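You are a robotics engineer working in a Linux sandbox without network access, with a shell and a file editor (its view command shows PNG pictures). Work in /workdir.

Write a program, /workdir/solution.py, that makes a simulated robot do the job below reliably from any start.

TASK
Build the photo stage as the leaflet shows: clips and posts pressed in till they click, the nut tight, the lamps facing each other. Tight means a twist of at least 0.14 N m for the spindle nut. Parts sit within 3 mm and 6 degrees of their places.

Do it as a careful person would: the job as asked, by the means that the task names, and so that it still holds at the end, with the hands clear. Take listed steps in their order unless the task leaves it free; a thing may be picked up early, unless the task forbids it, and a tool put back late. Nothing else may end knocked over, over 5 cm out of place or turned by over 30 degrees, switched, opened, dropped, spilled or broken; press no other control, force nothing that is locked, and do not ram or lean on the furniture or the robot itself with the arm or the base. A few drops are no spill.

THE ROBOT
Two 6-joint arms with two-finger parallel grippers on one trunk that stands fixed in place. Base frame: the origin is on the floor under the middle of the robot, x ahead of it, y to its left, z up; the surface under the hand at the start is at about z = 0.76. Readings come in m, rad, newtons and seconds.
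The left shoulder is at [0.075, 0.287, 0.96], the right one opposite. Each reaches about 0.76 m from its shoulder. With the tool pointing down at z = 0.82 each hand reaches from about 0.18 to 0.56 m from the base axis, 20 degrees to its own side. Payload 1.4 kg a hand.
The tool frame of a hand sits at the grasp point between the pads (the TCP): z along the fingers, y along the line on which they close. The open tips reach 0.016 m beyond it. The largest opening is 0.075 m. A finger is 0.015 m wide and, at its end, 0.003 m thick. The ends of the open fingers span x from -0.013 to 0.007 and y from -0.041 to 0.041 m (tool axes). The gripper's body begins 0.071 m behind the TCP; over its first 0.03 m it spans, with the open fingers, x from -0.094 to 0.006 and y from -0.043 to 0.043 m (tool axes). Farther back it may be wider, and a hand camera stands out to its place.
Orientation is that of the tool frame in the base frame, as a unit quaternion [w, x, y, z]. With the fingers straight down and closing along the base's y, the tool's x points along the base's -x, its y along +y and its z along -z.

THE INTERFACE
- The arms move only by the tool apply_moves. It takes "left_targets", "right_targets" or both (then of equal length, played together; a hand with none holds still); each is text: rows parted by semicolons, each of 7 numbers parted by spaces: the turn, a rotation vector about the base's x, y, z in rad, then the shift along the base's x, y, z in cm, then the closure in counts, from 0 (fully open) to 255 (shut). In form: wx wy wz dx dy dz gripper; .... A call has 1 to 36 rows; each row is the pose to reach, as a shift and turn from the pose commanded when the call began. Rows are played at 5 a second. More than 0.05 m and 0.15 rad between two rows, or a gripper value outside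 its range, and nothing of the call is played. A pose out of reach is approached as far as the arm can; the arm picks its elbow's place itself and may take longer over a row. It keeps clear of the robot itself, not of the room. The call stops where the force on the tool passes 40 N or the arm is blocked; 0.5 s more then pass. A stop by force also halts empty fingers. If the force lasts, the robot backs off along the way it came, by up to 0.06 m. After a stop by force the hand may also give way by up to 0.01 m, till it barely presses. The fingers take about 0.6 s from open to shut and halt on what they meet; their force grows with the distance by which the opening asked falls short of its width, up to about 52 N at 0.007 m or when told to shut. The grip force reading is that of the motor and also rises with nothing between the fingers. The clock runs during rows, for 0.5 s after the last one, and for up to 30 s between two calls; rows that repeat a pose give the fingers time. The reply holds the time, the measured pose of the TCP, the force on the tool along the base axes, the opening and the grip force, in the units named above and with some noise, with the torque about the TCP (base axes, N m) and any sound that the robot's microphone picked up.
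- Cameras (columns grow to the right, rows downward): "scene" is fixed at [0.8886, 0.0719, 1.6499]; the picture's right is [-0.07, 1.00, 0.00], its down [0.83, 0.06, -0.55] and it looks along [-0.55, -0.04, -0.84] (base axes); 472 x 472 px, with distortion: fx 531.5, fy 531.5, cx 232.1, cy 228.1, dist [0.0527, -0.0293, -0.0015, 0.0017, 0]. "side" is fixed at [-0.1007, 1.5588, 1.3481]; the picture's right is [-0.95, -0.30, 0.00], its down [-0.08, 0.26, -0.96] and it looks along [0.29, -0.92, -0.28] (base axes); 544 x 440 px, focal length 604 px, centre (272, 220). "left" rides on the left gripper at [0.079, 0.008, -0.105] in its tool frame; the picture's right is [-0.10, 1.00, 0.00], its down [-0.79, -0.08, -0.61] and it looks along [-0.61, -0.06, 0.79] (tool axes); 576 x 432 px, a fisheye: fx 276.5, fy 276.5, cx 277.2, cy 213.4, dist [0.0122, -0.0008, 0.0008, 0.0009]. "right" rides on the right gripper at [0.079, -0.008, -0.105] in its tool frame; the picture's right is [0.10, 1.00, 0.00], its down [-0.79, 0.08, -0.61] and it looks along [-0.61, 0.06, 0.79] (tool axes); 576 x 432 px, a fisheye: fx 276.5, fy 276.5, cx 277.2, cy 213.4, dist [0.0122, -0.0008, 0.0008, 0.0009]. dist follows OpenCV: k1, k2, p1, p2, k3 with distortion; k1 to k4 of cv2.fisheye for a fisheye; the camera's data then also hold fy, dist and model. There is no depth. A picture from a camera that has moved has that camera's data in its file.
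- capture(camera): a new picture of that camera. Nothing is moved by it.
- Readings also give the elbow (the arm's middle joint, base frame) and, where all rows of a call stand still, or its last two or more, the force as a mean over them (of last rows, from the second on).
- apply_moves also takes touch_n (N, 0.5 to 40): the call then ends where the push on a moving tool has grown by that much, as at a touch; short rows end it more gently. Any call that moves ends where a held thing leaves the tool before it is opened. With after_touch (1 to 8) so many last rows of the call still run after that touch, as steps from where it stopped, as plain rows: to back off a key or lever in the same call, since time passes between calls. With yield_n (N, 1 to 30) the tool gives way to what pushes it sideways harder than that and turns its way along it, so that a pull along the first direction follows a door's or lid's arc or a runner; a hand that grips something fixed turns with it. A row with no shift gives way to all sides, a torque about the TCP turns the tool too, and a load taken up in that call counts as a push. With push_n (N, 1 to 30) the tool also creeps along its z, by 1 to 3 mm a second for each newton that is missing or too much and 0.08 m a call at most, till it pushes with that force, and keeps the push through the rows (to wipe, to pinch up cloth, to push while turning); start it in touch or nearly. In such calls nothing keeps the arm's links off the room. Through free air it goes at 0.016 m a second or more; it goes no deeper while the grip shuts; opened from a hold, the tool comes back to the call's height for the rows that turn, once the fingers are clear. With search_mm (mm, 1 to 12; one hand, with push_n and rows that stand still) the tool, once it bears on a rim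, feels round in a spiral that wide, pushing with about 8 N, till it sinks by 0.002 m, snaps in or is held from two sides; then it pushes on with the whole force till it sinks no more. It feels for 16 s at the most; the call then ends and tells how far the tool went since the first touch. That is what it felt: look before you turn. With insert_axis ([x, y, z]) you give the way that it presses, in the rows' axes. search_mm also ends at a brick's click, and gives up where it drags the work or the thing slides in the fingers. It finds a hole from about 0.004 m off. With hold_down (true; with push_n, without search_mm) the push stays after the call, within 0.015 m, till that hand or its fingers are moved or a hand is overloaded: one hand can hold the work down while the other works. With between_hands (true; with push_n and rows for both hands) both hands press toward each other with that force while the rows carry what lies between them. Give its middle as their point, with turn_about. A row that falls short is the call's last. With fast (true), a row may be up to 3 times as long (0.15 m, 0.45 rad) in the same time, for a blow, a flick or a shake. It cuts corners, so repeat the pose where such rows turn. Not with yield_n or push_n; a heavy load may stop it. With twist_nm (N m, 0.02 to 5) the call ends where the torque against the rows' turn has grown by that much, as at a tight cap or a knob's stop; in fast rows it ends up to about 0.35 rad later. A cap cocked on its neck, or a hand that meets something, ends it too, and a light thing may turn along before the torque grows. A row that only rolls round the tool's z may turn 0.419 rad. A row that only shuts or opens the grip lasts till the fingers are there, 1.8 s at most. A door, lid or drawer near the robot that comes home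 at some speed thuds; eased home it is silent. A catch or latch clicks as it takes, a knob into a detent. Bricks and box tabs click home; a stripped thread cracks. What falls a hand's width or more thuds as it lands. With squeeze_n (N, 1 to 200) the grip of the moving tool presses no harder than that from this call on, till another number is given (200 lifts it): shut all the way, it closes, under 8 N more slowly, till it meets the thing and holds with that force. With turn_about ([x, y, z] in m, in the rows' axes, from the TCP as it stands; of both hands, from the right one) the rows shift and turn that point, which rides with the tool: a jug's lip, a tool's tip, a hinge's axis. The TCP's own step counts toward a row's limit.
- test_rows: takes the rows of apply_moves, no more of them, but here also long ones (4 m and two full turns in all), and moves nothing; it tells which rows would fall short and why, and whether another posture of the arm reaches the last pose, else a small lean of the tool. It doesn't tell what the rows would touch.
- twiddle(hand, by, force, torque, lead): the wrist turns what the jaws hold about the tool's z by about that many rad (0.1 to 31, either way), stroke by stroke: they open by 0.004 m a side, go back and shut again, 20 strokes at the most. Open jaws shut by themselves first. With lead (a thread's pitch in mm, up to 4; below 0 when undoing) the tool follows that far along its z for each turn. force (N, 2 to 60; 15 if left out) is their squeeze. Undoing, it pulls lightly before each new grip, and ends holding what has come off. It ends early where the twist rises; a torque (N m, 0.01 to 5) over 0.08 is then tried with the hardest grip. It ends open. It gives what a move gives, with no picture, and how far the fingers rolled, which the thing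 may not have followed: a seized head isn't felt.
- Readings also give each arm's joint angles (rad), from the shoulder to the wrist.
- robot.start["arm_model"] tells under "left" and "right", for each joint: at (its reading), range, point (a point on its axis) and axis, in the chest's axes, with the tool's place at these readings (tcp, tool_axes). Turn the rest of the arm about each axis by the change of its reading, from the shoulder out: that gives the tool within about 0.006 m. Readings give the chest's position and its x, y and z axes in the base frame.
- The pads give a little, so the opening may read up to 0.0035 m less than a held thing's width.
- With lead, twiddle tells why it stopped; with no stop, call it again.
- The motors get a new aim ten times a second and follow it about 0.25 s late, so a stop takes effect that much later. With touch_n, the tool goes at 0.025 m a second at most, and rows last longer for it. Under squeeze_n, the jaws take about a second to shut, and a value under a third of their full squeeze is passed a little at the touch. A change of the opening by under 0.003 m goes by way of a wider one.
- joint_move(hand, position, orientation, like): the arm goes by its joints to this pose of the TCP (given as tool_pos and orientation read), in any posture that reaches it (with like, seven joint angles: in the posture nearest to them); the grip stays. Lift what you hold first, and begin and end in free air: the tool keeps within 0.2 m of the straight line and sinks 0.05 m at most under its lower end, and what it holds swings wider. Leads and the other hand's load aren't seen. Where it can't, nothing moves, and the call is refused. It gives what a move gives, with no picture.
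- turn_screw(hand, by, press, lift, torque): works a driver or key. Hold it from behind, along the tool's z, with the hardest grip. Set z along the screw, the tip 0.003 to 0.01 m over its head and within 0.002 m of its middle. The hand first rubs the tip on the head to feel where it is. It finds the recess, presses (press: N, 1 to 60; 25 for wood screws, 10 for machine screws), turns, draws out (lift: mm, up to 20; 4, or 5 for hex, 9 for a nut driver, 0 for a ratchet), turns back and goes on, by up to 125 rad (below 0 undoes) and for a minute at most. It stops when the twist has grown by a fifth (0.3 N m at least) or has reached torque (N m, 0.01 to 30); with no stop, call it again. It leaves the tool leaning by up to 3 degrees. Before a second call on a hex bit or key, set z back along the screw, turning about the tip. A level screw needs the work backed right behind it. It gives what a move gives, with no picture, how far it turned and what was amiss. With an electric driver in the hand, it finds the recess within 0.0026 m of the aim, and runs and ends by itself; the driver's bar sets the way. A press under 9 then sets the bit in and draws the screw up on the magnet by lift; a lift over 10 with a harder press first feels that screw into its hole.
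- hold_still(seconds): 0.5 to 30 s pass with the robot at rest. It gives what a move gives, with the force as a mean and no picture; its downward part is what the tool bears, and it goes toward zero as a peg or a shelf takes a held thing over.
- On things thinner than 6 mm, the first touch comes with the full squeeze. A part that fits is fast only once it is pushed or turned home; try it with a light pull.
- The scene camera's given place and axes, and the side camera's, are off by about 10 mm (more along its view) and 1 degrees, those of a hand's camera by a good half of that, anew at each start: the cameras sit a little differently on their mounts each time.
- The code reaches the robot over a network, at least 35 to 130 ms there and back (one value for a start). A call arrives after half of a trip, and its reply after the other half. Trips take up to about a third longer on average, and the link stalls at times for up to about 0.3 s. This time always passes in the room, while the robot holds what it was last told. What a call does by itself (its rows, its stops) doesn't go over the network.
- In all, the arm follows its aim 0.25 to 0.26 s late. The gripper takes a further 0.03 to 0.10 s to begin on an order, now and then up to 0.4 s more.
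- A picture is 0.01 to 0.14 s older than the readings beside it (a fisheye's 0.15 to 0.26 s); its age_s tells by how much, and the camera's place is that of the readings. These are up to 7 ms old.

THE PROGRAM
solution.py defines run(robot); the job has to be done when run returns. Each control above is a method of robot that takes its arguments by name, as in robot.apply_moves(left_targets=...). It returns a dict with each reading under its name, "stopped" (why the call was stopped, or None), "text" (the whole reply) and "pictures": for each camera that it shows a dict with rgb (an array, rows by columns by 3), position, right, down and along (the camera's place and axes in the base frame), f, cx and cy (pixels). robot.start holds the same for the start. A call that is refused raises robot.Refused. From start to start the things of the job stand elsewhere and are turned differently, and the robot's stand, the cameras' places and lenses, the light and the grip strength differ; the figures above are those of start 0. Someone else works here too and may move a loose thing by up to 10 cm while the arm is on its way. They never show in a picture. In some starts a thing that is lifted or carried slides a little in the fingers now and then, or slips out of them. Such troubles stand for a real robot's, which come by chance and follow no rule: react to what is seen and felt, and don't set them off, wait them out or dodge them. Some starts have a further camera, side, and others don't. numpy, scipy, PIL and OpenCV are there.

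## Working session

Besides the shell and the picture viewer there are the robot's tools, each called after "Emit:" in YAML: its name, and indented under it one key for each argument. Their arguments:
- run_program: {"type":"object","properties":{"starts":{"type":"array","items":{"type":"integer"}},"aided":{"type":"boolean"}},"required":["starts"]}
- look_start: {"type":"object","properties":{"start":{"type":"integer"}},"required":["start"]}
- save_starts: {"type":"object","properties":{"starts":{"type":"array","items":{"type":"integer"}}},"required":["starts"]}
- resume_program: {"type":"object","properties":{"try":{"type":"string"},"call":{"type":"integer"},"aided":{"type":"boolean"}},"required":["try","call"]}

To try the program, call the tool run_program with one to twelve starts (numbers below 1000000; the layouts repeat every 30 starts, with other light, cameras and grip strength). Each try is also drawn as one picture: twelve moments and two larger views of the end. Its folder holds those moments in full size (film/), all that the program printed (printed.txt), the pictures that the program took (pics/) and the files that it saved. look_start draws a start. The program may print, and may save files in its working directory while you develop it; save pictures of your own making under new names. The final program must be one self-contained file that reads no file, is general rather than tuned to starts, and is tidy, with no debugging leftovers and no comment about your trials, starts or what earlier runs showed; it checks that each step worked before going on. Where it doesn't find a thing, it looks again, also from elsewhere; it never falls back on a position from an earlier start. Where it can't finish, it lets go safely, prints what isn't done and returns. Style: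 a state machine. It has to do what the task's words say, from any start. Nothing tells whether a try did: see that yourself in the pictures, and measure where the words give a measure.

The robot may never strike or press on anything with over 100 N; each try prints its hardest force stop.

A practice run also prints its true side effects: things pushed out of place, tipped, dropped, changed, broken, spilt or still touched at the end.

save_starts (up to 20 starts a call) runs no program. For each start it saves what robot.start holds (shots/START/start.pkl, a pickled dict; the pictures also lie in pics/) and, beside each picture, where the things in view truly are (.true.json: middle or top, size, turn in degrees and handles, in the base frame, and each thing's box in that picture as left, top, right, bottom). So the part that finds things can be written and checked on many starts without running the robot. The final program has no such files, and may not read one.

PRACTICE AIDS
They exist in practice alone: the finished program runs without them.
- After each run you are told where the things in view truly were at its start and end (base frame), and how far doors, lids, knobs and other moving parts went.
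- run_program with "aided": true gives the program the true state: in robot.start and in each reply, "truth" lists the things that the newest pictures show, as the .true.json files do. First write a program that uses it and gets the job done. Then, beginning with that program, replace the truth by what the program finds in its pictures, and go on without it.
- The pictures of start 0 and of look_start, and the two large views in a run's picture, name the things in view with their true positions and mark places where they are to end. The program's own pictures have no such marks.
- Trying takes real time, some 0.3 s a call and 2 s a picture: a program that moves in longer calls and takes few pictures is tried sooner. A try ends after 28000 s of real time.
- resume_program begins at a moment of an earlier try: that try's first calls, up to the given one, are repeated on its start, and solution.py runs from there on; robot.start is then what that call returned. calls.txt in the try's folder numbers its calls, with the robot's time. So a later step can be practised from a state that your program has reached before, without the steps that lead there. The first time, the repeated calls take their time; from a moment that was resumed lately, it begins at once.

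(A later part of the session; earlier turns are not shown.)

```bash
cd /workdir; cat src/fitter.py
```

```text
# ---------------------------------------------------------------- fitting parts into their seats

# how far aside (mm) a part is set down at each try, and before which tries it is looked at
PECKS = ((0, 0), (0, 0), (1.5, 0), (-1.5, 0), (0, 1.5), (0, -1.5), (0, 0), (2, 2), (-2, -2), (2, -2), (-2, 2))
LOOKS = (0, 1, 6)


class Fitter(Handler):
    """Brings held parts into their seats, and looks how they sit."""

    def __init__(self, robot):
        super().__init__(robot)
        self.swerve = {'left': 0.0003, 'right': 0.0009}

    def host(self, step):
        return step.host.thing if step.host else self.base

    def goal(self, step):
        return self.world.pose(self.host(step)) @ step.seat

    def height(self, step):
        """How far a part is above its seat."""
        return (inv(self.goal(step)) @ self.world.pose(step.thing))[2, 3]

    def tool_at(self, step, height):
        """The pose of the tool at which the held part is at some height over its seat."""
        return shifted(self.world.pose(self.host(step)) @ step.turned, height * UP) @ inv(step.thing.T)

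    def hover_pose(self, step):
        """The pose from which a dip of the shoulder brings the held part to the mouth of its seat."""
        hand = step.thing.parent
        q = self.joints_for(hand, self.tool_at(step, step.entry))
        up = q + np.eye(6)[1] * step.hover / jacobian(hand, q)[5, 1]
        return self.world.rough_tool(hand, up) @ inv(self.world.rough_tool(hand, q)) @ self.tool_at(step, step.entry)

    def sight_stage(self, view, step):
        seen = self.observe(view, self.base, spread(0.05, 3, 4, 0.2))
        for mark in step.marks:
            self.observe(view, mark.thing, spread(0.3, 8, 0.2, 0.3) if mark.name == 'lamp' else None)
        return seen

    def sight(self, step, hands):
        """Looks at a held part and its seat; where the base doesn't show, it is looked for."""
        thing, seen = step.thing, False
        for hand in hands:
            view = self.look(hand)
            self.look_at_load(view, thing)
            seen |= self.sight_stage(view, step)
        if not seen and len(hands) > 1:
            self.world.loosen(self.base, spread(0, 15, 50, 0))
            self.lift(thing.parent, 0.06)
            self.find_base(OTHER[thing.parent])
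            raise Trouble('the base was not where it had been')

    def watch(self, hand, step):
        """Brings a camera to see a held part and its seat from another side than the holder's camera does."""
        world, holder, thing = self.world, OTHER[hand], step.thing
        point = self.goal(step)[:3, 3] + step.entry * UP
        room, own = Room(world, hand), unit(world.camera(holder)[:3, 3] - point)
        marks = np.concatenate([apply(world.pose(thing), thing.kind.skin[::len(thing.kind.skin) // 20 + 1]),
                                point + self.chance.normal(0, 0.004, (12, 3)) * [1, 1, 0]])
        hiding = [(finger_solids(round(self.arms[holder].width * 1000)), world.tool(holder))] + self.standing()
        views = []
        for q, T in viewpoints(world, hand, point + 0.01 * UP, 0.14, 0.4, self.chance, 1500, (-0.3, 1.1), 0.5):
            eye, over = (T @ MOUNTS[hand])[:3, 3], np.abs(apply(inv(self.board.T), T[:3, 3])[:2]) < (0.17, 0.32)
            way, far = unit(eye - point), np.linalg.norm(eye - point)
            if T[2, 3] > (0.84 if over.all() else 0.92):
                views.append((6 * far + abs(way @ own) + way[2] + 0.1 * np.abs(q - self.arms[hand].q).sum(), q, eye))
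        best = None
        for cost, q, eye in sorted(views, key=lambda view: view[0])[:400]:
            if best and cost > best[0]:
                break
            if room.clearance(q, OPENING, far=0.035) > 0.03:
                rays, far = unit(marks - eye), np.linalg.norm(marks - eye, axis=1)
                along = np.clip(rays @ (room.other[:, :3] - eye).T, 0, far[:, None])
                aside = np.linalg.norm(eye + along[..., None] * rays[:, None] - room.other[:, :3], axis=-1)
                cost += 3 * np.mean((cast(hiding, eye, rays)[0] < far - 0.012) | (aside < room.other[:, 3]).any(1))
                best = (cost, q) if not best or cost < best[0] else best
        if best is None or room.route(self.arms[hand].q, best[1], OPENING) is None:
            return False
        self.travel(hand, best[1], OPENING, polite=False)
        return True

    def check_room(self, step):
        """Makes sure that the hand, as it now holds the part, can bring it all the way home."""
        hand = step.thing.parent
        room = Room(self.world, hand, [step.thing], False)
        for height in (step.entry, 0.006 if self.grasp.flat else 0.0025):
            T = self.tool_at(step, height)
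            if room.clearance(self.joints_for(hand, T), self.grasp.width, T) < -0.001:
                raise Trouble('the %s has slid too far in the fingers' % step.title)

    def insert(self, step):
        """Lines a held part up with its seat by two cameras, and tries until it has gone in."""
        world, thing = self.world, step.thing
        hand, arm = thing.parent, self.arms[thing.parent]
        world.loosen(self.base, spread(0, 0.2, 0.4, 0))
        self.make_room(hand, [self.joints_for(hand, T) for T in (self.hover_pose(step), self.tool_at(step, 0))])
        self.travel_to(hand, shifted(self.hover_pose(step), 0.008 * UP))
        arm.ease()
        self.sight(step, [hand])
        self.glide(hand, self.hover_pose(step))
        hands = [hand] + [OTHER[hand]] * self.watch(OTHER[hand], step)
        for attempt, aside in enumerate(PECKS):
            if attempt in LOOKS:
                self.aim_at(step, (0, 0), 0.001)
                self.sight(step, hands)
                self.check_room(step)
            if self.aim_at(step, aside, 0.0004) > 0.003:
                continue
            arm.heard = []
            self.land(step, aside)
            if self.start_thread(step) if step.fix == 'screw' else self.enter(step) and self.slide_home(step):
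                return self.centre(step, hands) if thing.name == 'backdrop' else None
            if abs(self.height(step) - step.entry) < 0.004 and step.fix != 'screw':
                world.note_height(thing, self.host(step), step.entry - 0.0003 - self.height(step))
            arm.ease()
            if self.height(step) < step.entry - 0.004:
                self.lift(hand, step.entry + 0.002 - self.height(step))
            self.dip(hand, self.height(step) - step.entry - step.hover, thing.T[:3, 3])
        raise Trouble('the %s does not go into its seat' % step.title)

    def mouth(self, step, aside):
        """The pose of the tool at which the held part is at the mouth of its seat, and some mm aside."""
        return shifted(self.tool_at(step, step.entry), np.r_[aside, 0] / 1000)

    def across(self, hand):
        return rz(self.arms[hand].q[0])[:, 1]

    def land(self, step, aside):
        """Dips a part onto its seat, and learns how far the arm swerves across its own plane as it does so."""
        hand, point = step.thing.parent, step.thing.T[:3, 3]
        self.dip(hand, self.height(step) - step.entry + 0.005, point)
        miss = self.miss(hand, self.mouth(step, aside), point)[3:] @ self.across(hand)
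        self.swerve[hand] = np.clip(self.swerve[hand] - 0.35 * np.clip(miss, -0.0012, 0.0012), -0.002, 0.002)

    def aim_at(self, step, aside, within):
        thing = step.thing
        hand, point = thing.parent, thing.T[:3, 3]
        T = shifted(self.mouth(step, aside), -self.swerve[hand] * self.across(hand))
        e = self.foresee(hand, T, point)[0]
        astray = abs(self.height(step) - step.entry - step.hover - 0.003) > 0.01
        if astray or np.linalg.norm(e[3:]) > 0.005 or np.linalg.norm(e[:3]) > 0.06:
            self.glide(hand, self.hover_pose(step))
        return self.line_up(hand, T, point, within, not thing.kind.round)

    def enter(self, step):
        """Wiggles a part that has met the rim; tells whether it is past it."""
        for force, wiggle in ((2, 1.5), (4, 3)):
            if self.height(step) > step.entry - 0.0045:
                self.push(step.thing.parent, step.thing.T[:3, 3], force, 0.003, wiggle, 12)
        return self.height(step) < step.entry - 0.0045

    def slide_home(self, step):
        """Pushes a part on till it stops; gives False where it has gone past its seat, or stuck at the mouth."""
        hand, point = step.thing.parent, step.thing.T[:3, 3]
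        stuck, height = 0, self.height(step)
        while stuck < 4 and not (step.fix == 'click' and self.arms[hand].clicked()):
            self.push(hand, point, (2, 4, 7, 10)[stuck], np.clip(height + 0.002, 0.002, 0.012), min(1.5 * stuck, 2.5),
                      12 if stuck else 6)
            moved, height = height - self.height(step), self.height(step)
            if height < -0.005:
                return False
            if moved < 0.0015:
                if height < 0.002 and step.fix != 'click':
                    break
                stuck += 1
        return height < step.entry - 0.007 or self.arms[hand].clicked()

    def centre(self, step, hands):
        """Slides a card along its clips to the middle."""
        hand = step.thing.parent
        for _ in range(4):
            self.arms[hand].ease()
            self.sight(step, hands)
            along, across, _ = self.goal(step)[:3, :3].T
            miss = self.miss(hand, self.tool_at(step, 0), step.thing.T[:3, 3])[3:]
            if abs(miss @ along) < 0.001:
                break
            self.reach(hand, shifted(self.tool_at(step, 0.0005), -(miss @ across) * across), 0.0008)
        if self.height(step) > 0.0012:
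            self.dip(hand, self.height(step) + 0.001, step.thing.T[:3, 3])

    def release(self, step):
        self.let_go(step.thing, self.host(step), step.place, spread(0.8, 2.5, 0.3, 1.5))

    def press_top(self, step):
        """Presses on a part's top with the fingertips, harder and harder; tells whether it has clicked."""
        world, thing = self.world, step.thing
        planner = Planner(world, thing, self.board)
        options = planner.options(planner.alike(world.pose(thing)), 0.03, pokes_of(thing.kind))
        if not options:
            return False
        hand, poke = options[0].hand, options[0].grasp.turned(inv(world.pose(thing)) @ options[0].pose)
        arm, tip = self.arms[hand], apply(inv(poke.T), poke.point)
        self.make_room(hand, [self.joints_for(hand, options[0].pose @ options[0].grasp.T)])
        self.travel_to(hand, shifted(world.pose(thing) @ poke.T, 0.025 * UP), 0.04)
        view = self.look(hand)
        self.sight_stage(view, step)
        self.observe(view, thing)
        arm.open_to(poke.width)
        self.reach(hand, shifted(world.pose(thing) @ poke.T, 0.008 * UP), 0.001)
        arm.heard = []
        for force, travel in ((3, 0.008), (8, 0.002), (13, 0.002), (18, 0.002)):
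            if not arm.clicked() and self.miss(hand, world.pose(thing) @ poke.T, tip)[5] < 0.006:
                self.push(hand, tip, force, travel, 0.0, 6)
        arm.ease()
        self.lift(hand, 0.03)
        return arm.clicked()

    def turn_straight(self, step):
        """Turns a lamp on its post."""
        thing = step.thing
        planner = Planner(self.world, thing, self.board, step.troubles)
        options = planner.starts()
        if not options:
            raise Trouble('the %s is out of reach' % step.title)
        if self.grip(thing, options[0]):
            self.reach(thing.parent, self.tool_at(step, 0), 0.001)
            self.release(step)

    def examine(self, step, views):
        """Takes in a seated part from pictures; tells whether any showed it."""
        seen = False
        for view in views:
            self.sight_stage(view, step)
            seen |= self.observe(view, step.thing, spread(2, 8, 3 if step.name == 'backdrop' else 0.5, 6))
        return seen

    def fault(self, step):
        """What is amiss with a seated part: 'place', 'turn' or None."""
        kind, P = step.thing.kind, self.world.pose(step.thing)
        seat = nearest_turn(kind, self.goal(step), P)
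        e, aside = offset(P, seat), np.linalg.norm((apply(P, kind.middle) - apply(seat, kind.middle))[:2])
        if e[5] > 0.0027 or np.linalg.norm(e[3:5]) > 0.0023 or aside > 0.0029 or np.linalg.norm(e[:2]) > 0.08:
            return 'place'
        return 'turn' if step.name == 'lamp' and abs(e[2]) > 0.05 else None


# ---------------------------------------------------------------- the nut

NOTCH = 0.05
# how far (rad) the wrist's roll is held back beyond its friction: 0.001 stands for 0.01 N m
SNUG, ENOUGH, TIGHT = 0.021, 0.023, 0.031
# how far (rad) the nut surely runs free on its thread, and how far it is turned at the most
FREE_RUN, LONGEST_RUN = 35, 80


class NutFitter(Fitter):
    """Starts the nut on its thread, runs it down stroke by stroke, and tightens it."""

    def __init__(self, robot):
        super().__init__(robot)
        self.run_down = 0.0

    def arcs(self, hand, P, G, width, yaws):
        """The runs of yaws, clockwise, through which a hand can turn the nut at P with the grasp G."""
        room = Room(self.world, hand, [t for t in self.world.things if t.name in ('nut', 'platter')], False)

        def free(yaw):
            T = P @ pose(rz(yaw)) @ G
            q, over = (self.world.joints_for(hand, shifted(T, h * UP), False) for h in (0, 0.03))
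            return leeway(q) > 0.07 and leeway(over) > 0.01 and room.clearance(q, width, T, 0.01) > 0.008

        return [list(run) for ok, run in itertools.groupby(yaws, free) if ok]

    def circle(self, hand, P, G, yaws, sink=0.0):
        return [self.joints_for(hand, shifted(P, -sink * i / len(yaws) * UP) @ pose(rz(yaw)) @ G) for i, yaw in enumerate(yaws)]

    def start_thread(self, step):
        """Turns the nut, which lies on the spindle, and tries with a light pull whether the thread has caught."""
        world, nut = self.world, step.thing
        hand, arm, G = nut.parent, self.arms[nut.parent], inv(nut.T)
        self.push(hand, nut.T[:3, 3], 3, 0.002, 1.2, 9)
        arm.ease()
        P = world.pose(nut)
        arcs = self.arcs(hand, P, G, self.grasp.width, np.arange(0, -2.05, -0.1))
        if abs(self.height(step) - step.entry) > 0.006 or not arcs or arcs[0][0] < 0:
            return False
        goals = self.circle(hand, P, G, arcs[0], 0.0015)
        self.make_room(hand, goals)
        arm.send(arm.lead(goals))
        arm.ease()
        height = self.height(step)
        self.dip(hand, -0.009, nut.T[:3, 3])
        self.run_down = -arcs[0][-1]
        return self.height(step) < height + 0.005

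    def best_stroke(self, step):
        """The hand, the grasp and the yaws of the longest stroke."""
        strokes = []
        for hand, grasp in itertools.product(HANDS, grasps_of('nut')):
            if -0.1 < grasp.T[0, 2] < 0.5:
                G = shifted(grasp.T, 0.003 * UP)
                strokes += [(hand, G, arc) for arc in self.arcs(hand, self.goal(step), G, 0.046, np.arange(6.3, -6.3, -0.1))]
        if not strokes:
            raise Trouble('the spindle is out of reach')
        hand, G, arc = max(strokes, key=lambda stroke: min(len(stroke[2]), 40) - 25 * stroke[1][0, 2] ** 2)
        return hand, G, np.arange(arc[0], max(arc[-1], arc[0] - 4.2), -NOTCH)

    def held_back(self, arm):
        return arm.q[5] - arm.aim[5] - arm.band(arm.q)[1, 5]

    def pinch(self, hand, P, G, force):
        """Shuts the fingers on the nut: higher where they meet the platter's hub, lower where they meet nothing."""
        arm = self.arms[hand]
        for _ in range(4):
            self.reach(hand, P @ G)
            arm.shut(force)
            if 0.02 < arm.width < 0.03:
                return P
            P = shifted(P, (0.002 if arm.width > 0.025 else -0.003) * UP)
            arm.open_to(0.046)
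        raise Trouble('the fingers did not get the nut')

    def stroke(self, hand, P, G, yaws):
        """Grips the nut and turns it till the arc ends or the twist has risen; gives the turn and the last twist.
        While it should run free, the grip is so light that it slips rather than turn the base."""
        arm, free = self.arms[hand], int((FREE_RUN - self.run_down) / NOTCH)
        P = self.pinch(hand, P, pose(rz(yaws[0])) @ G, 14 if free > 0 else GRIP_FORCE)
        goals, k, twist = self.circle(hand, P, G, yaws, 0.0006), 0, 0.0
        while k < min(len(goals) - 1, free if free > 0 else 99) and twist < SNUG:
            k, last = min(min(k + 36, free) if free > 0 else k + 3, len(goals) - 1), k
            aims = arm.lead(goals[k:last:-2][::-1])
            arm.send(aims + aims[-1:])
            twist = self.held_back(arm)
        if twist >= SNUG and free <= 0:
            rate = (goals[k] - goals[k - 1]) / NOTCH
            for _ in range(8):
                if twist < TIGHT:
                    arm.send([arm.aim + rate * 0.025 * s for s in (0.5, 1, 1)])
                    twist = self.held_back(arm)
        arm.ease()
        arm.open_to(0.046)
        self.run_down += k * NOTCH
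        return k * NOTCH, twist

    def tighten(self, step):
        """Turns the nut until two grips in a row find it tight; gives the hand that did it."""
        hand, G, yaws = self.best_stroke(step)
        world, arm, tight = self.world, self.arms[hand], 0
        self.park(OTHER[hand])
        self.travel_to(hand, shifted(self.goal(step), 0.03 * UP) @ pose(rz(yaws[0])) @ G, 0.046)
        for count in range(40):
            if count % 4 == 0 or tight:
                world.loosen(self.base, spread(0, 2 if tight else 0.3, 1.0, 0))
                self.sight_stage(self.look(hand), step)
            careful = self.run_down > FREE_RUN - NOTCH
            P = shifted(self.goal(step), np.interp(self.run_down, (0, FREE_RUN), (0.006, 0.001)) * UP)
            turn, twist = self.stroke(hand, P, G, yaws)
            tight = (careful and twist >= ENOUGH) * (1 + tight * (turn < 0.5))
            if tight == 2 or self.run_down > LONGEST_RUN:
                break
            back = yaws[:round(turn / NOTCH) + 1:2][::-1]
            arm.follow(self.circle(hand, shifted(P, 0.007 * UP), G, back))
        self.lift(hand, LIFT)
        world.loosen(self.base, spread(0, 3, 2, 0))
        if tight < 2:
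            raise Trouble('the nut does not get tight')
        return hand
```

```bash
cd /workdir; cat src/body.py src/arm.py
```

```text
# ---------------------------------------------------------------- moving and looking

class Lost(Trouble):
    """A part is not where it was thought to be."""


def park_pose(hand):
    return tool_pose([0.28, 0.47 * SIDE[hand], 1.05], 0.6 * SIDE[hand], 0.4)


class Body:
    """The robot with what it knows: free moves, exact moves and pictures."""

    def __init__(self, robot):
        self.robot = robot
        self.arms = {hand: Arm(robot, hand) for hand in HANDS}
        for hand in HANDS:
            self.arms[hand].mate = self.arms[OTHER[hand]]
        self.world = World(self.arms)
        self.chance = np.random.default_rng(0)

    def load(self, hand):
        return next((t for t in self.world.things if t.found and t.parent == hand), None)

    def lost(self, thing, how):
        """Forgets a thing but for where it was last, and gives the trouble to raise."""
        self.world.put(thing, None, self.world.pose(thing), spread(30, 30, 50, 50))
        thing.found = False
        return Lost('the %s %s' % (thing.name, how))

    def check_hold(self, hand):
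        if self.load(hand) and self.arms[hand].width < EMPTY:
            raise self.lost(self.load(hand), 'has left the %s hand' % hand)

    def joints_for(self, hand, T):
        q = self.world.joints_for(hand, T)
        if leeway(q) < -0.04:
            raise Trouble('out of reach of the %s hand' % hand)
        return q

    def travel(self, hand, q, width=None, but=(), polite=True):
        """Goes to joint angles by a free way, opening to a width; politely, the other hand first makes room."""
        arm, grip = self.arms[hand], None if width is None else counts(width)
        width = max(arm.width, width or 0)
        if polite:
            self.make_room(hand, [q])
        for _ in range(3):
            way = Room(self.world, hand, but).route(arm.q, q, width)
            if way is None and polite:
                self.park(OTHER[hand])
                way = Room(self.world, hand, but).route(arm.q, q, width)
            if way is None:
                raise Trouble('no free way for the %s hand' % hand)
            goals = []
            for a, b in zip(way, way[1:]):
                n = int(np.abs((b - a) * [0.5, 0.5, 0.45, 0.25, 0.2, 0.2]).max() / 0.026) + 2
                goals += [a + (b - a) * (0.5 - 0.5 * np.cos(np.pi * (i + 1) / n)) for i in range(n)]
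            done = arm.follow(goals, grip)
            self.world.age()
            self.check_hold(hand)
            if done and np.abs(arm.strain).max() < 0.02:
                return
            if done:
                arm.anchor()
            else:
                self.back_off(hand)
        if gap(forward(hand, arm.q), forward(hand, q))[0] > 0.025:
            raise Trouble('the %s hand was stopped on its way' % hand)

    def back_off(self, hand):
        """Takes a short step to where there is most room."""
        arm, room = self.arms[hand], Room(self.world, hand)
        steps = [q for q in arm.q + 0.07 * (self.chance.normal(0, 1, (80, 6)) + 0.5 * RAISE) if leeway(q) > 0]
        margin = min(room.clearance(arm.q, arm.width), 0.01) - 0.001
        for q in sorted(steps, key=lambda q: -room.clearance(q, arm.width, far=0.1))[:5]:
            if room.passable(arm.q, q, arm.width, margin):
                arm.follow(list(np.linspace(arm.q, q, 5)[1:]))
                break

    def travel_to(self, hand, T, width=None, but=(), polite=True):
        self.travel(hand, self.joints_for(hand, T), width, but, polite)

    def park(self, hand):
        if gap(self.world.tool(hand), park_pose(hand))[0] > 0.05:
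            self.travel_to(hand, park_pose(hand), polite=False)

    def make_room(self, hand, postures):
        """Parks the other hand if it is near any of these postures."""
        room = Room(self.world, hand)
        if any(arms_gap(room.balls(hand, q, self.world.rough_tool(hand, q), OPENING, room.load), room.other) < 0.035
               for q in postures):
            self.park(OTHER[hand])

    def glide(self, hand, T, step=0.012):
        """Moves a tool along a straight line."""
        start = self.world.tool(hand)
        far, turn = gap(start, T)
        n = int(max(far / step, turn / 0.06)) + 2
        done = self.arms[hand].follow([self.joints_for(hand, between(start, T, 0.5 - 0.5 * np.cos(np.pi * (i + 1) / n)))
                                       for i in range(n)])
        self.world.age()
        self.check_hold(hand)
        return done

    def reach(self, hand, T, within=0.0018):
        """Glides to a pose, and aims beyond it by a miss that keeps coming back; gives the miss that is left."""
        beyond = miss = np.zeros(3)
        for _ in range(5):
            self.glide(hand, shifted(T, beyond), 0.008)
            last, miss = miss, self.miss(hand, T, (0, 0, 0.008))[3:]
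            if np.linalg.norm(miss) < within or np.abs(self.arms[hand].strain * STIFFNESS).max() > 2.0:
                break
            if unit(last) @ unit(miss) > 0.6:
                beyond = np.clip(beyond + 0.8 * miss, -0.006, 0.006)
        return np.linalg.norm(miss)

    def touch_down(self, hand, T):
        """Lowers a hand to T, where it or its load is to meet what lies under it."""
        for beyond in (0.002, 0.005):
            self.glide(hand, shifted(T, -beyond * UP), 0.006)
            if self.miss(hand, T, (0, 0, 0.012))[5] > -0.0008:
                break

    def lift(self, hand, height):
        """Raises a tool straight up, by less where the arm is too short."""
        T = self.world.tool(hand)
        for h in np.arange(height, 0.004, -0.005):
            if leeway(self.world.joints_for(hand, shifted(T, h * UP))) > -0.02:
                return self.glide(hand, shifted(T, h * UP), 0.009)
        return self.dip(hand, -height)

    def miss(self, hand, T, point):
        """The nudge that would take a tool to the pose T, about a point that rides with it."""
        return offset(T @ pose(None, point), self.world.tool(hand) @ pose(None, point))

    def slopes(self, hand, point, q=None):
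        q = (self.arms[hand].q if q is None else q) + self.world.errors[hand][OFFSETS]
        return jacobian(hand, q, apply(forward(hand, q), point))

    def foresee(self, hand, T, point):
        """The miss and the slopes that there will be once the shoulder has dipped a point to its height in T."""
        world, q = self.world, self.arms[hand].q.copy()
        start = inv(world.rough_tool(hand, q)) @ world.tool(hand) @ pose(None, point)
        for _ in range(3):
            e, J = offset(T @ pose(None, point), world.rough_tool(hand, q) @ start), self.slopes(hand, point, q)
            q[1] += e[5] / J[5, 1]
        return e, J

    def line_up(self, hand, T, point, within, turn_matters=True):
        """Sets the other joints so that a dip of the shoulder brings the tool to T; gives the miss that is left."""
        arm = self.arms[hand]
        weights = 1 / np.array([0.025, 0.025, 0.012 if turn_matters else 0.2, within, within, within])
        arm.ease()
        for attempt in range(10):
            e, J = self.foresee(hand, T, point)
            if np.linalg.norm(e * weights) < 1.1 + 0.08 * attempt or attempt == 9:
                break
            choices = []
            for joints in itertools.product((0, 1), (1,), (0, 1), (0, 1), (0, 1), (0, 1)):
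                k, dq = np.flatnonzero(joints), np.zeros(6)
                dq[k] = np.linalg.lstsq((J * weights[:, None])[:, k], e * weights, rcond=None)[0]
                cost = np.linalg.norm((J @ dq - e) * weights) + np.dot(joints, [0.7, 0, 1.0, 0.25, 0.15, 0.1])
                choices += [(cost, dq, np.array(joints, bool) & (np.arange(6) != 1))] if len(k) > 1 else []
            _, dq, joints = min(choices, key=lambda choice: choice[0])
            sinks = -(J[5] * joints) @ dq
            if sinks > 0.002 and -self.miss(hand, T, point)[5] - sinks < 0.009:
                arm.dip(sinks / J[5, 1], 0.01)
            arm.swing(arm.q + dq, joints)
            self.check_hold(hand)
        self.world.age()
        return np.linalg.norm(e[3:])

    def dip(self, hand, depth, point=(0, 0, 0)):
        """Lowers a point on the shoulder's arc (or raises it, for a depth below zero)."""
        lever = -self.slopes(hand, point)[5, 1]
        done = self.arms[hand].dip(depth / lever, 0.003 / lever)
        self.check_hold(hand)
        return done

    def push(self, hand, point, force, travel=0.0, wiggle=0.0, rows=5):
        """Presses a point down with a force and along some way, while the wrist may wiggle it."""
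        arm, J, T = self.arms[hand], self.slopes(hand, point), self.world.tool(hand)
        ends = [self.world.joints_for(hand, shifted(T, -d * UP)) for d in (0, max(travel, 0.001))]
        way = np.zeros(6) if ends[0] is None or ends[1] is None else (ends[1] - ends[0]) / max(travel, 0.001)
        ahead, back = arm.band(arm.q)
        goal = arm.q + np.where(way > 0, ahead, -back) * np.minimum(np.abs(way), 1) - J[5] * force / STIFFNESS
        aims = []
        for i in range(1, rows + 1):
            phase, fade = i * np.pi / 3, min(1, i / 2, (rows - i) / 3)
            shake = wiggle * fade * np.array([0, 0, 0, 0.02 * np.cos(phase), 0.016 * np.sin(phase), 0.016 * np.cos(phase / 2)])
            aims.append(arm.aim + (goal - arm.aim) * min(1, i / 3) + way * travel * min(1, i / (rows - 1)) + shake)
        done = arm.send(aims)
        self.check_hold(hand)
        return done

    def look(self, hand):
        """A picture from a hand at rest, with where its camera and both hands were."""
        arm = self.arms[hand]
        for _ in range(4):
            before = arm.q
            arm.rest(1)
            if np.abs(arm.q - before).max() < 0.0025:
                break
        self.world.age()
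        self.check_hold(hand)
        view = View(self.robot.capture(camera=hand)['pictures'][hand])
        view.hand = hand
        self.place(view)
        return view

    def place(self, view):
        view.cam, view.hands = self.world.camera(view.hand), self.world.bodies()[:2]
        view.free = uncovered(view)


# ---------------------------------------------------------------- driving a soft arm
# A joint moves only once its aim leads it by its friction, which grows with its load.
# Tables of friction hold the lead (rad) for turning ahead, then for turning back.

FRICTION = np.array([[7, 6, 6, 19, 16, 15.5], [7.3, 9, 8, 18, 16.5, 15.5]]) / 1000
FRICTION_PER_NM = np.array([[0, 1.9, 1.9, 3, 0, 0], [0, 2.7, 2.7, 8, 0, 0]]) / 1000
STIFFNESS = np.array([80.0, 80.0, 80.0, 10.0, 10.0, 10.0])
EASY = np.array([0.7, 0.0, 0.0, 0.6, 0.7, 0.7])
OPENING, EMPTY = 0.075, 0.0005


class Trouble(Exception):
    """A step that did not work out."""


class Arm:
    """Sends joint aims as rows, and leads each joint by as much as its friction holds it back."""

    def __init__(self, robot, hand):
        self.robot, self.hand = robot, hand
        self.friction = FRICTION.copy()
        self.grip, self.aim, self.heard, self.mate = 0, None, [], None
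        self.read(robot.start, True)

    def band(self, q):
        return self.friction + FRICTION_PER_NM * np.abs(weight_torque(self.hand, q))

    def read(self, reply, stopped=False):
        """Takes in the readings; a stop sets the commanded pose to about where the hand is."""
        hand = self.hand
        q = joints_of(hand, reply[hand + '_joint angles'])
        weights = np.r_[[0.4] * 3, [4.0] * 3][:, None]
        J = jacobian(hand, q) * weights
        miss = offset(read_pose(reply, hand), forward(hand, q)) * weights[:, 0]
        self.q = q + np.linalg.solve(J.T @ J + np.eye(6), J.T @ miss)
        if stopped:
            self.aim = self.q
        self.width = reply[hand + '_width']
        self.reply = reply
        lag, (ahead, back) = self.aim - self.q, self.band(self.q)
        self.play = np.clip(lag / np.array([0.005, 0.025, 0.02, 0.02, 0.012, 0.012]), -1, 1)
        self.strain = lag - np.clip(lag, -1.2 * back, 1.2 * ahead)
        self.load = weight_torque(hand, self.q) - STIFFNESS * self.strain

    def anchor(self):
        """Makes the commanded pose known by asking for the present one."""
        T = forward(self.hand, self.q)
        x, y, z, w = Rotation.from_matrix(T[:3, :3]).as_quat()
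        try:
            reply = self.robot.joint_move(hand=self.hand, position=T[:3, 3].tolist(), orientation=[w, x, y, z])
        except self.robot.Refused:
            return
        self.aim = self.q
        self.take_in(reply, bool(reply['stopped']))

    def take_in(self, reply, stopped):
        self.heard += [reply['heard']] if reply.get('heard') else []
        self.read(reply, stopped)
        self.mate.read(reply, stopped)

    def send(self, aims, grip=None, **options):
        """Plays joint aims, one a row; tells whether they ran to their end."""
        self.grip = self.grip if grip is None else grip
        steps, last = [], self.aim
        for aim in aims:
            aim = np.clip(aim, Q_LOW, Q_HIGH)
            aim[2] = max(aim[2], FORE_RISE + 0.1)
            far, turn = gap(forward(self.hand, last), forward(self.hand, aim))
            n = int(max(far / 0.04, turn / 0.13)) + 1
            steps += [last + (aim - last) * (i + 1) / n for i in range(n)]
            last = aim
        for i in range(0, len(steps), 36):
            start = forward(self.hand, self.aim)
            rows = [offset(forward(self.hand, q), start) * [1, 1, 1, 100, 100, 100] for q in steps[i:i + 36]]
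            text = ';'.join(' '.join('%.6f' % v for v in row) + ' %d' % self.grip for row in rows)
            reply = self.robot.apply_moves(**{self.hand + '_targets': text}, **options)
            self.aim = steps[i:i + 36][-1]
            self.take_in(reply, bool(reply['stopped']))
            if reply['stopped'] or any('out of reach' in key for key in reply):
                self.anchor()
                self.mate.anchor()
                return False
        return True

    def lead(self, goals):
        """The aims that bring the joints through these angles."""
        at, aim, aims = self.q, self.aim - self.strain, []
        for goal in goals:
            moves, (ahead, back) = np.abs(goal - at) > 0.0006, self.band(goal)
            aim = np.where(moves, goal + np.where(goal > at, ahead, -back), aim)
            at = np.where(moves, goal, at)
            aims.append(aim)
        return aims

    def note_friction(self, side, joints, gain):
        """Learns from the lag at which joints have come to rest."""
        lag = (self.aim - self.q) * (1 - 2 * side)
        self.friction[side] += gain * joints * np.clip(lag - self.band(self.q)[side], -0.008, 0.008)
        self.friction = np.clip(self.friction, FRICTION - [0.004, *[0.008] * 5], FRICTION + 0.008)

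    def follow(self, goals, grip=None):
        """Goes through joint angles in free air."""
        way, aims = goals[-1] - ([self.q] + goals)[max(0, len(goals) - 5)], self.lead(goals)
        if not self.send(aims + aims[-1:], grip):
            return False
        for side in (0, 1):
            self.note_friction(side, way * (1 - 2 * side) > 0.012, 0.15)
        return True

    def easy_aim(self, q):
        """The aim at which the joints rest at q well within their friction, their play always to the same side."""
        ahead, back = self.band(q)
        return q + (ahead - back) / 2 + EASY * (ahead + back) / 2

    def ease(self):
        """Takes all strain off the joints."""
        n = 2 + int(np.abs(self.strain).max() / 0.04)
        goal = self.easy_aim(self.q)
        return self.send([self.aim + (goal - self.aim) * (i + 1) / n for i in range(n)])

    def swing(self, goal, joints):
        """Brings some joints to their goals with a short run-up, always from the same side; the others rest."""
        goal = np.where(joints, goal, self.q)
        (ahead, back), rest = self.band(goal), self.easy_aim(goal)
        run = np.array([0.006, 0.008, 0.008, 0.012, 0.012, 0.012])
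        start = np.minimum(goal - run, self.q)
        first = np.where(start < self.q, start - back, self.aim)
        aims = [first, first] + [goal + ahead - (goal - start) * s for s in (0.8, 0.35, 0.08, 0, 0)]
        if not self.send([np.where(joints, aim, rest) for aim in aims]):
            return False
        self.note_friction(0, joints, 0.25)
        return self.send([self.easy_aim(self.q)])

    def dip(self, angle, pace):
        """Turns the shoulder's pitch alone, which takes the hand down (or up) on an arc."""
        ahead, back = self.band(self.q)[:, 1]
        n = int(abs(angle) / pace) + 2
        aims = np.tile(self.aim, (n + 2, 1))
        aims[:, 1] = self.q[1] + (ahead if angle > 0 else -back) + angle * np.minimum(np.arange(n + 2) / n, 1)
        return self.send(list(aims))

    def rest(self, rows=2):
        return self.send([self.aim] * rows)

    def open_to(self, width):
        self.send([self.aim] * 2, counts(width))
        for _ in range(2):
            if self.width < width - 0.004:
                self.rest()

    def shut(self, force):
        self.send([self.aim] * 6, 255, squeeze_n=force)
        for _ in range(3):
            width = self.width
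            self.rest(1)
            if abs(self.width - width) < 0.0005:
                break

    def clicked(self):
        return any(word in sound for sound in self.heard for word in ('snap', 'click'))


def counts(width):
    return int(round(255 * np.clip(1 - width / OPENING, 0, 1)))
```

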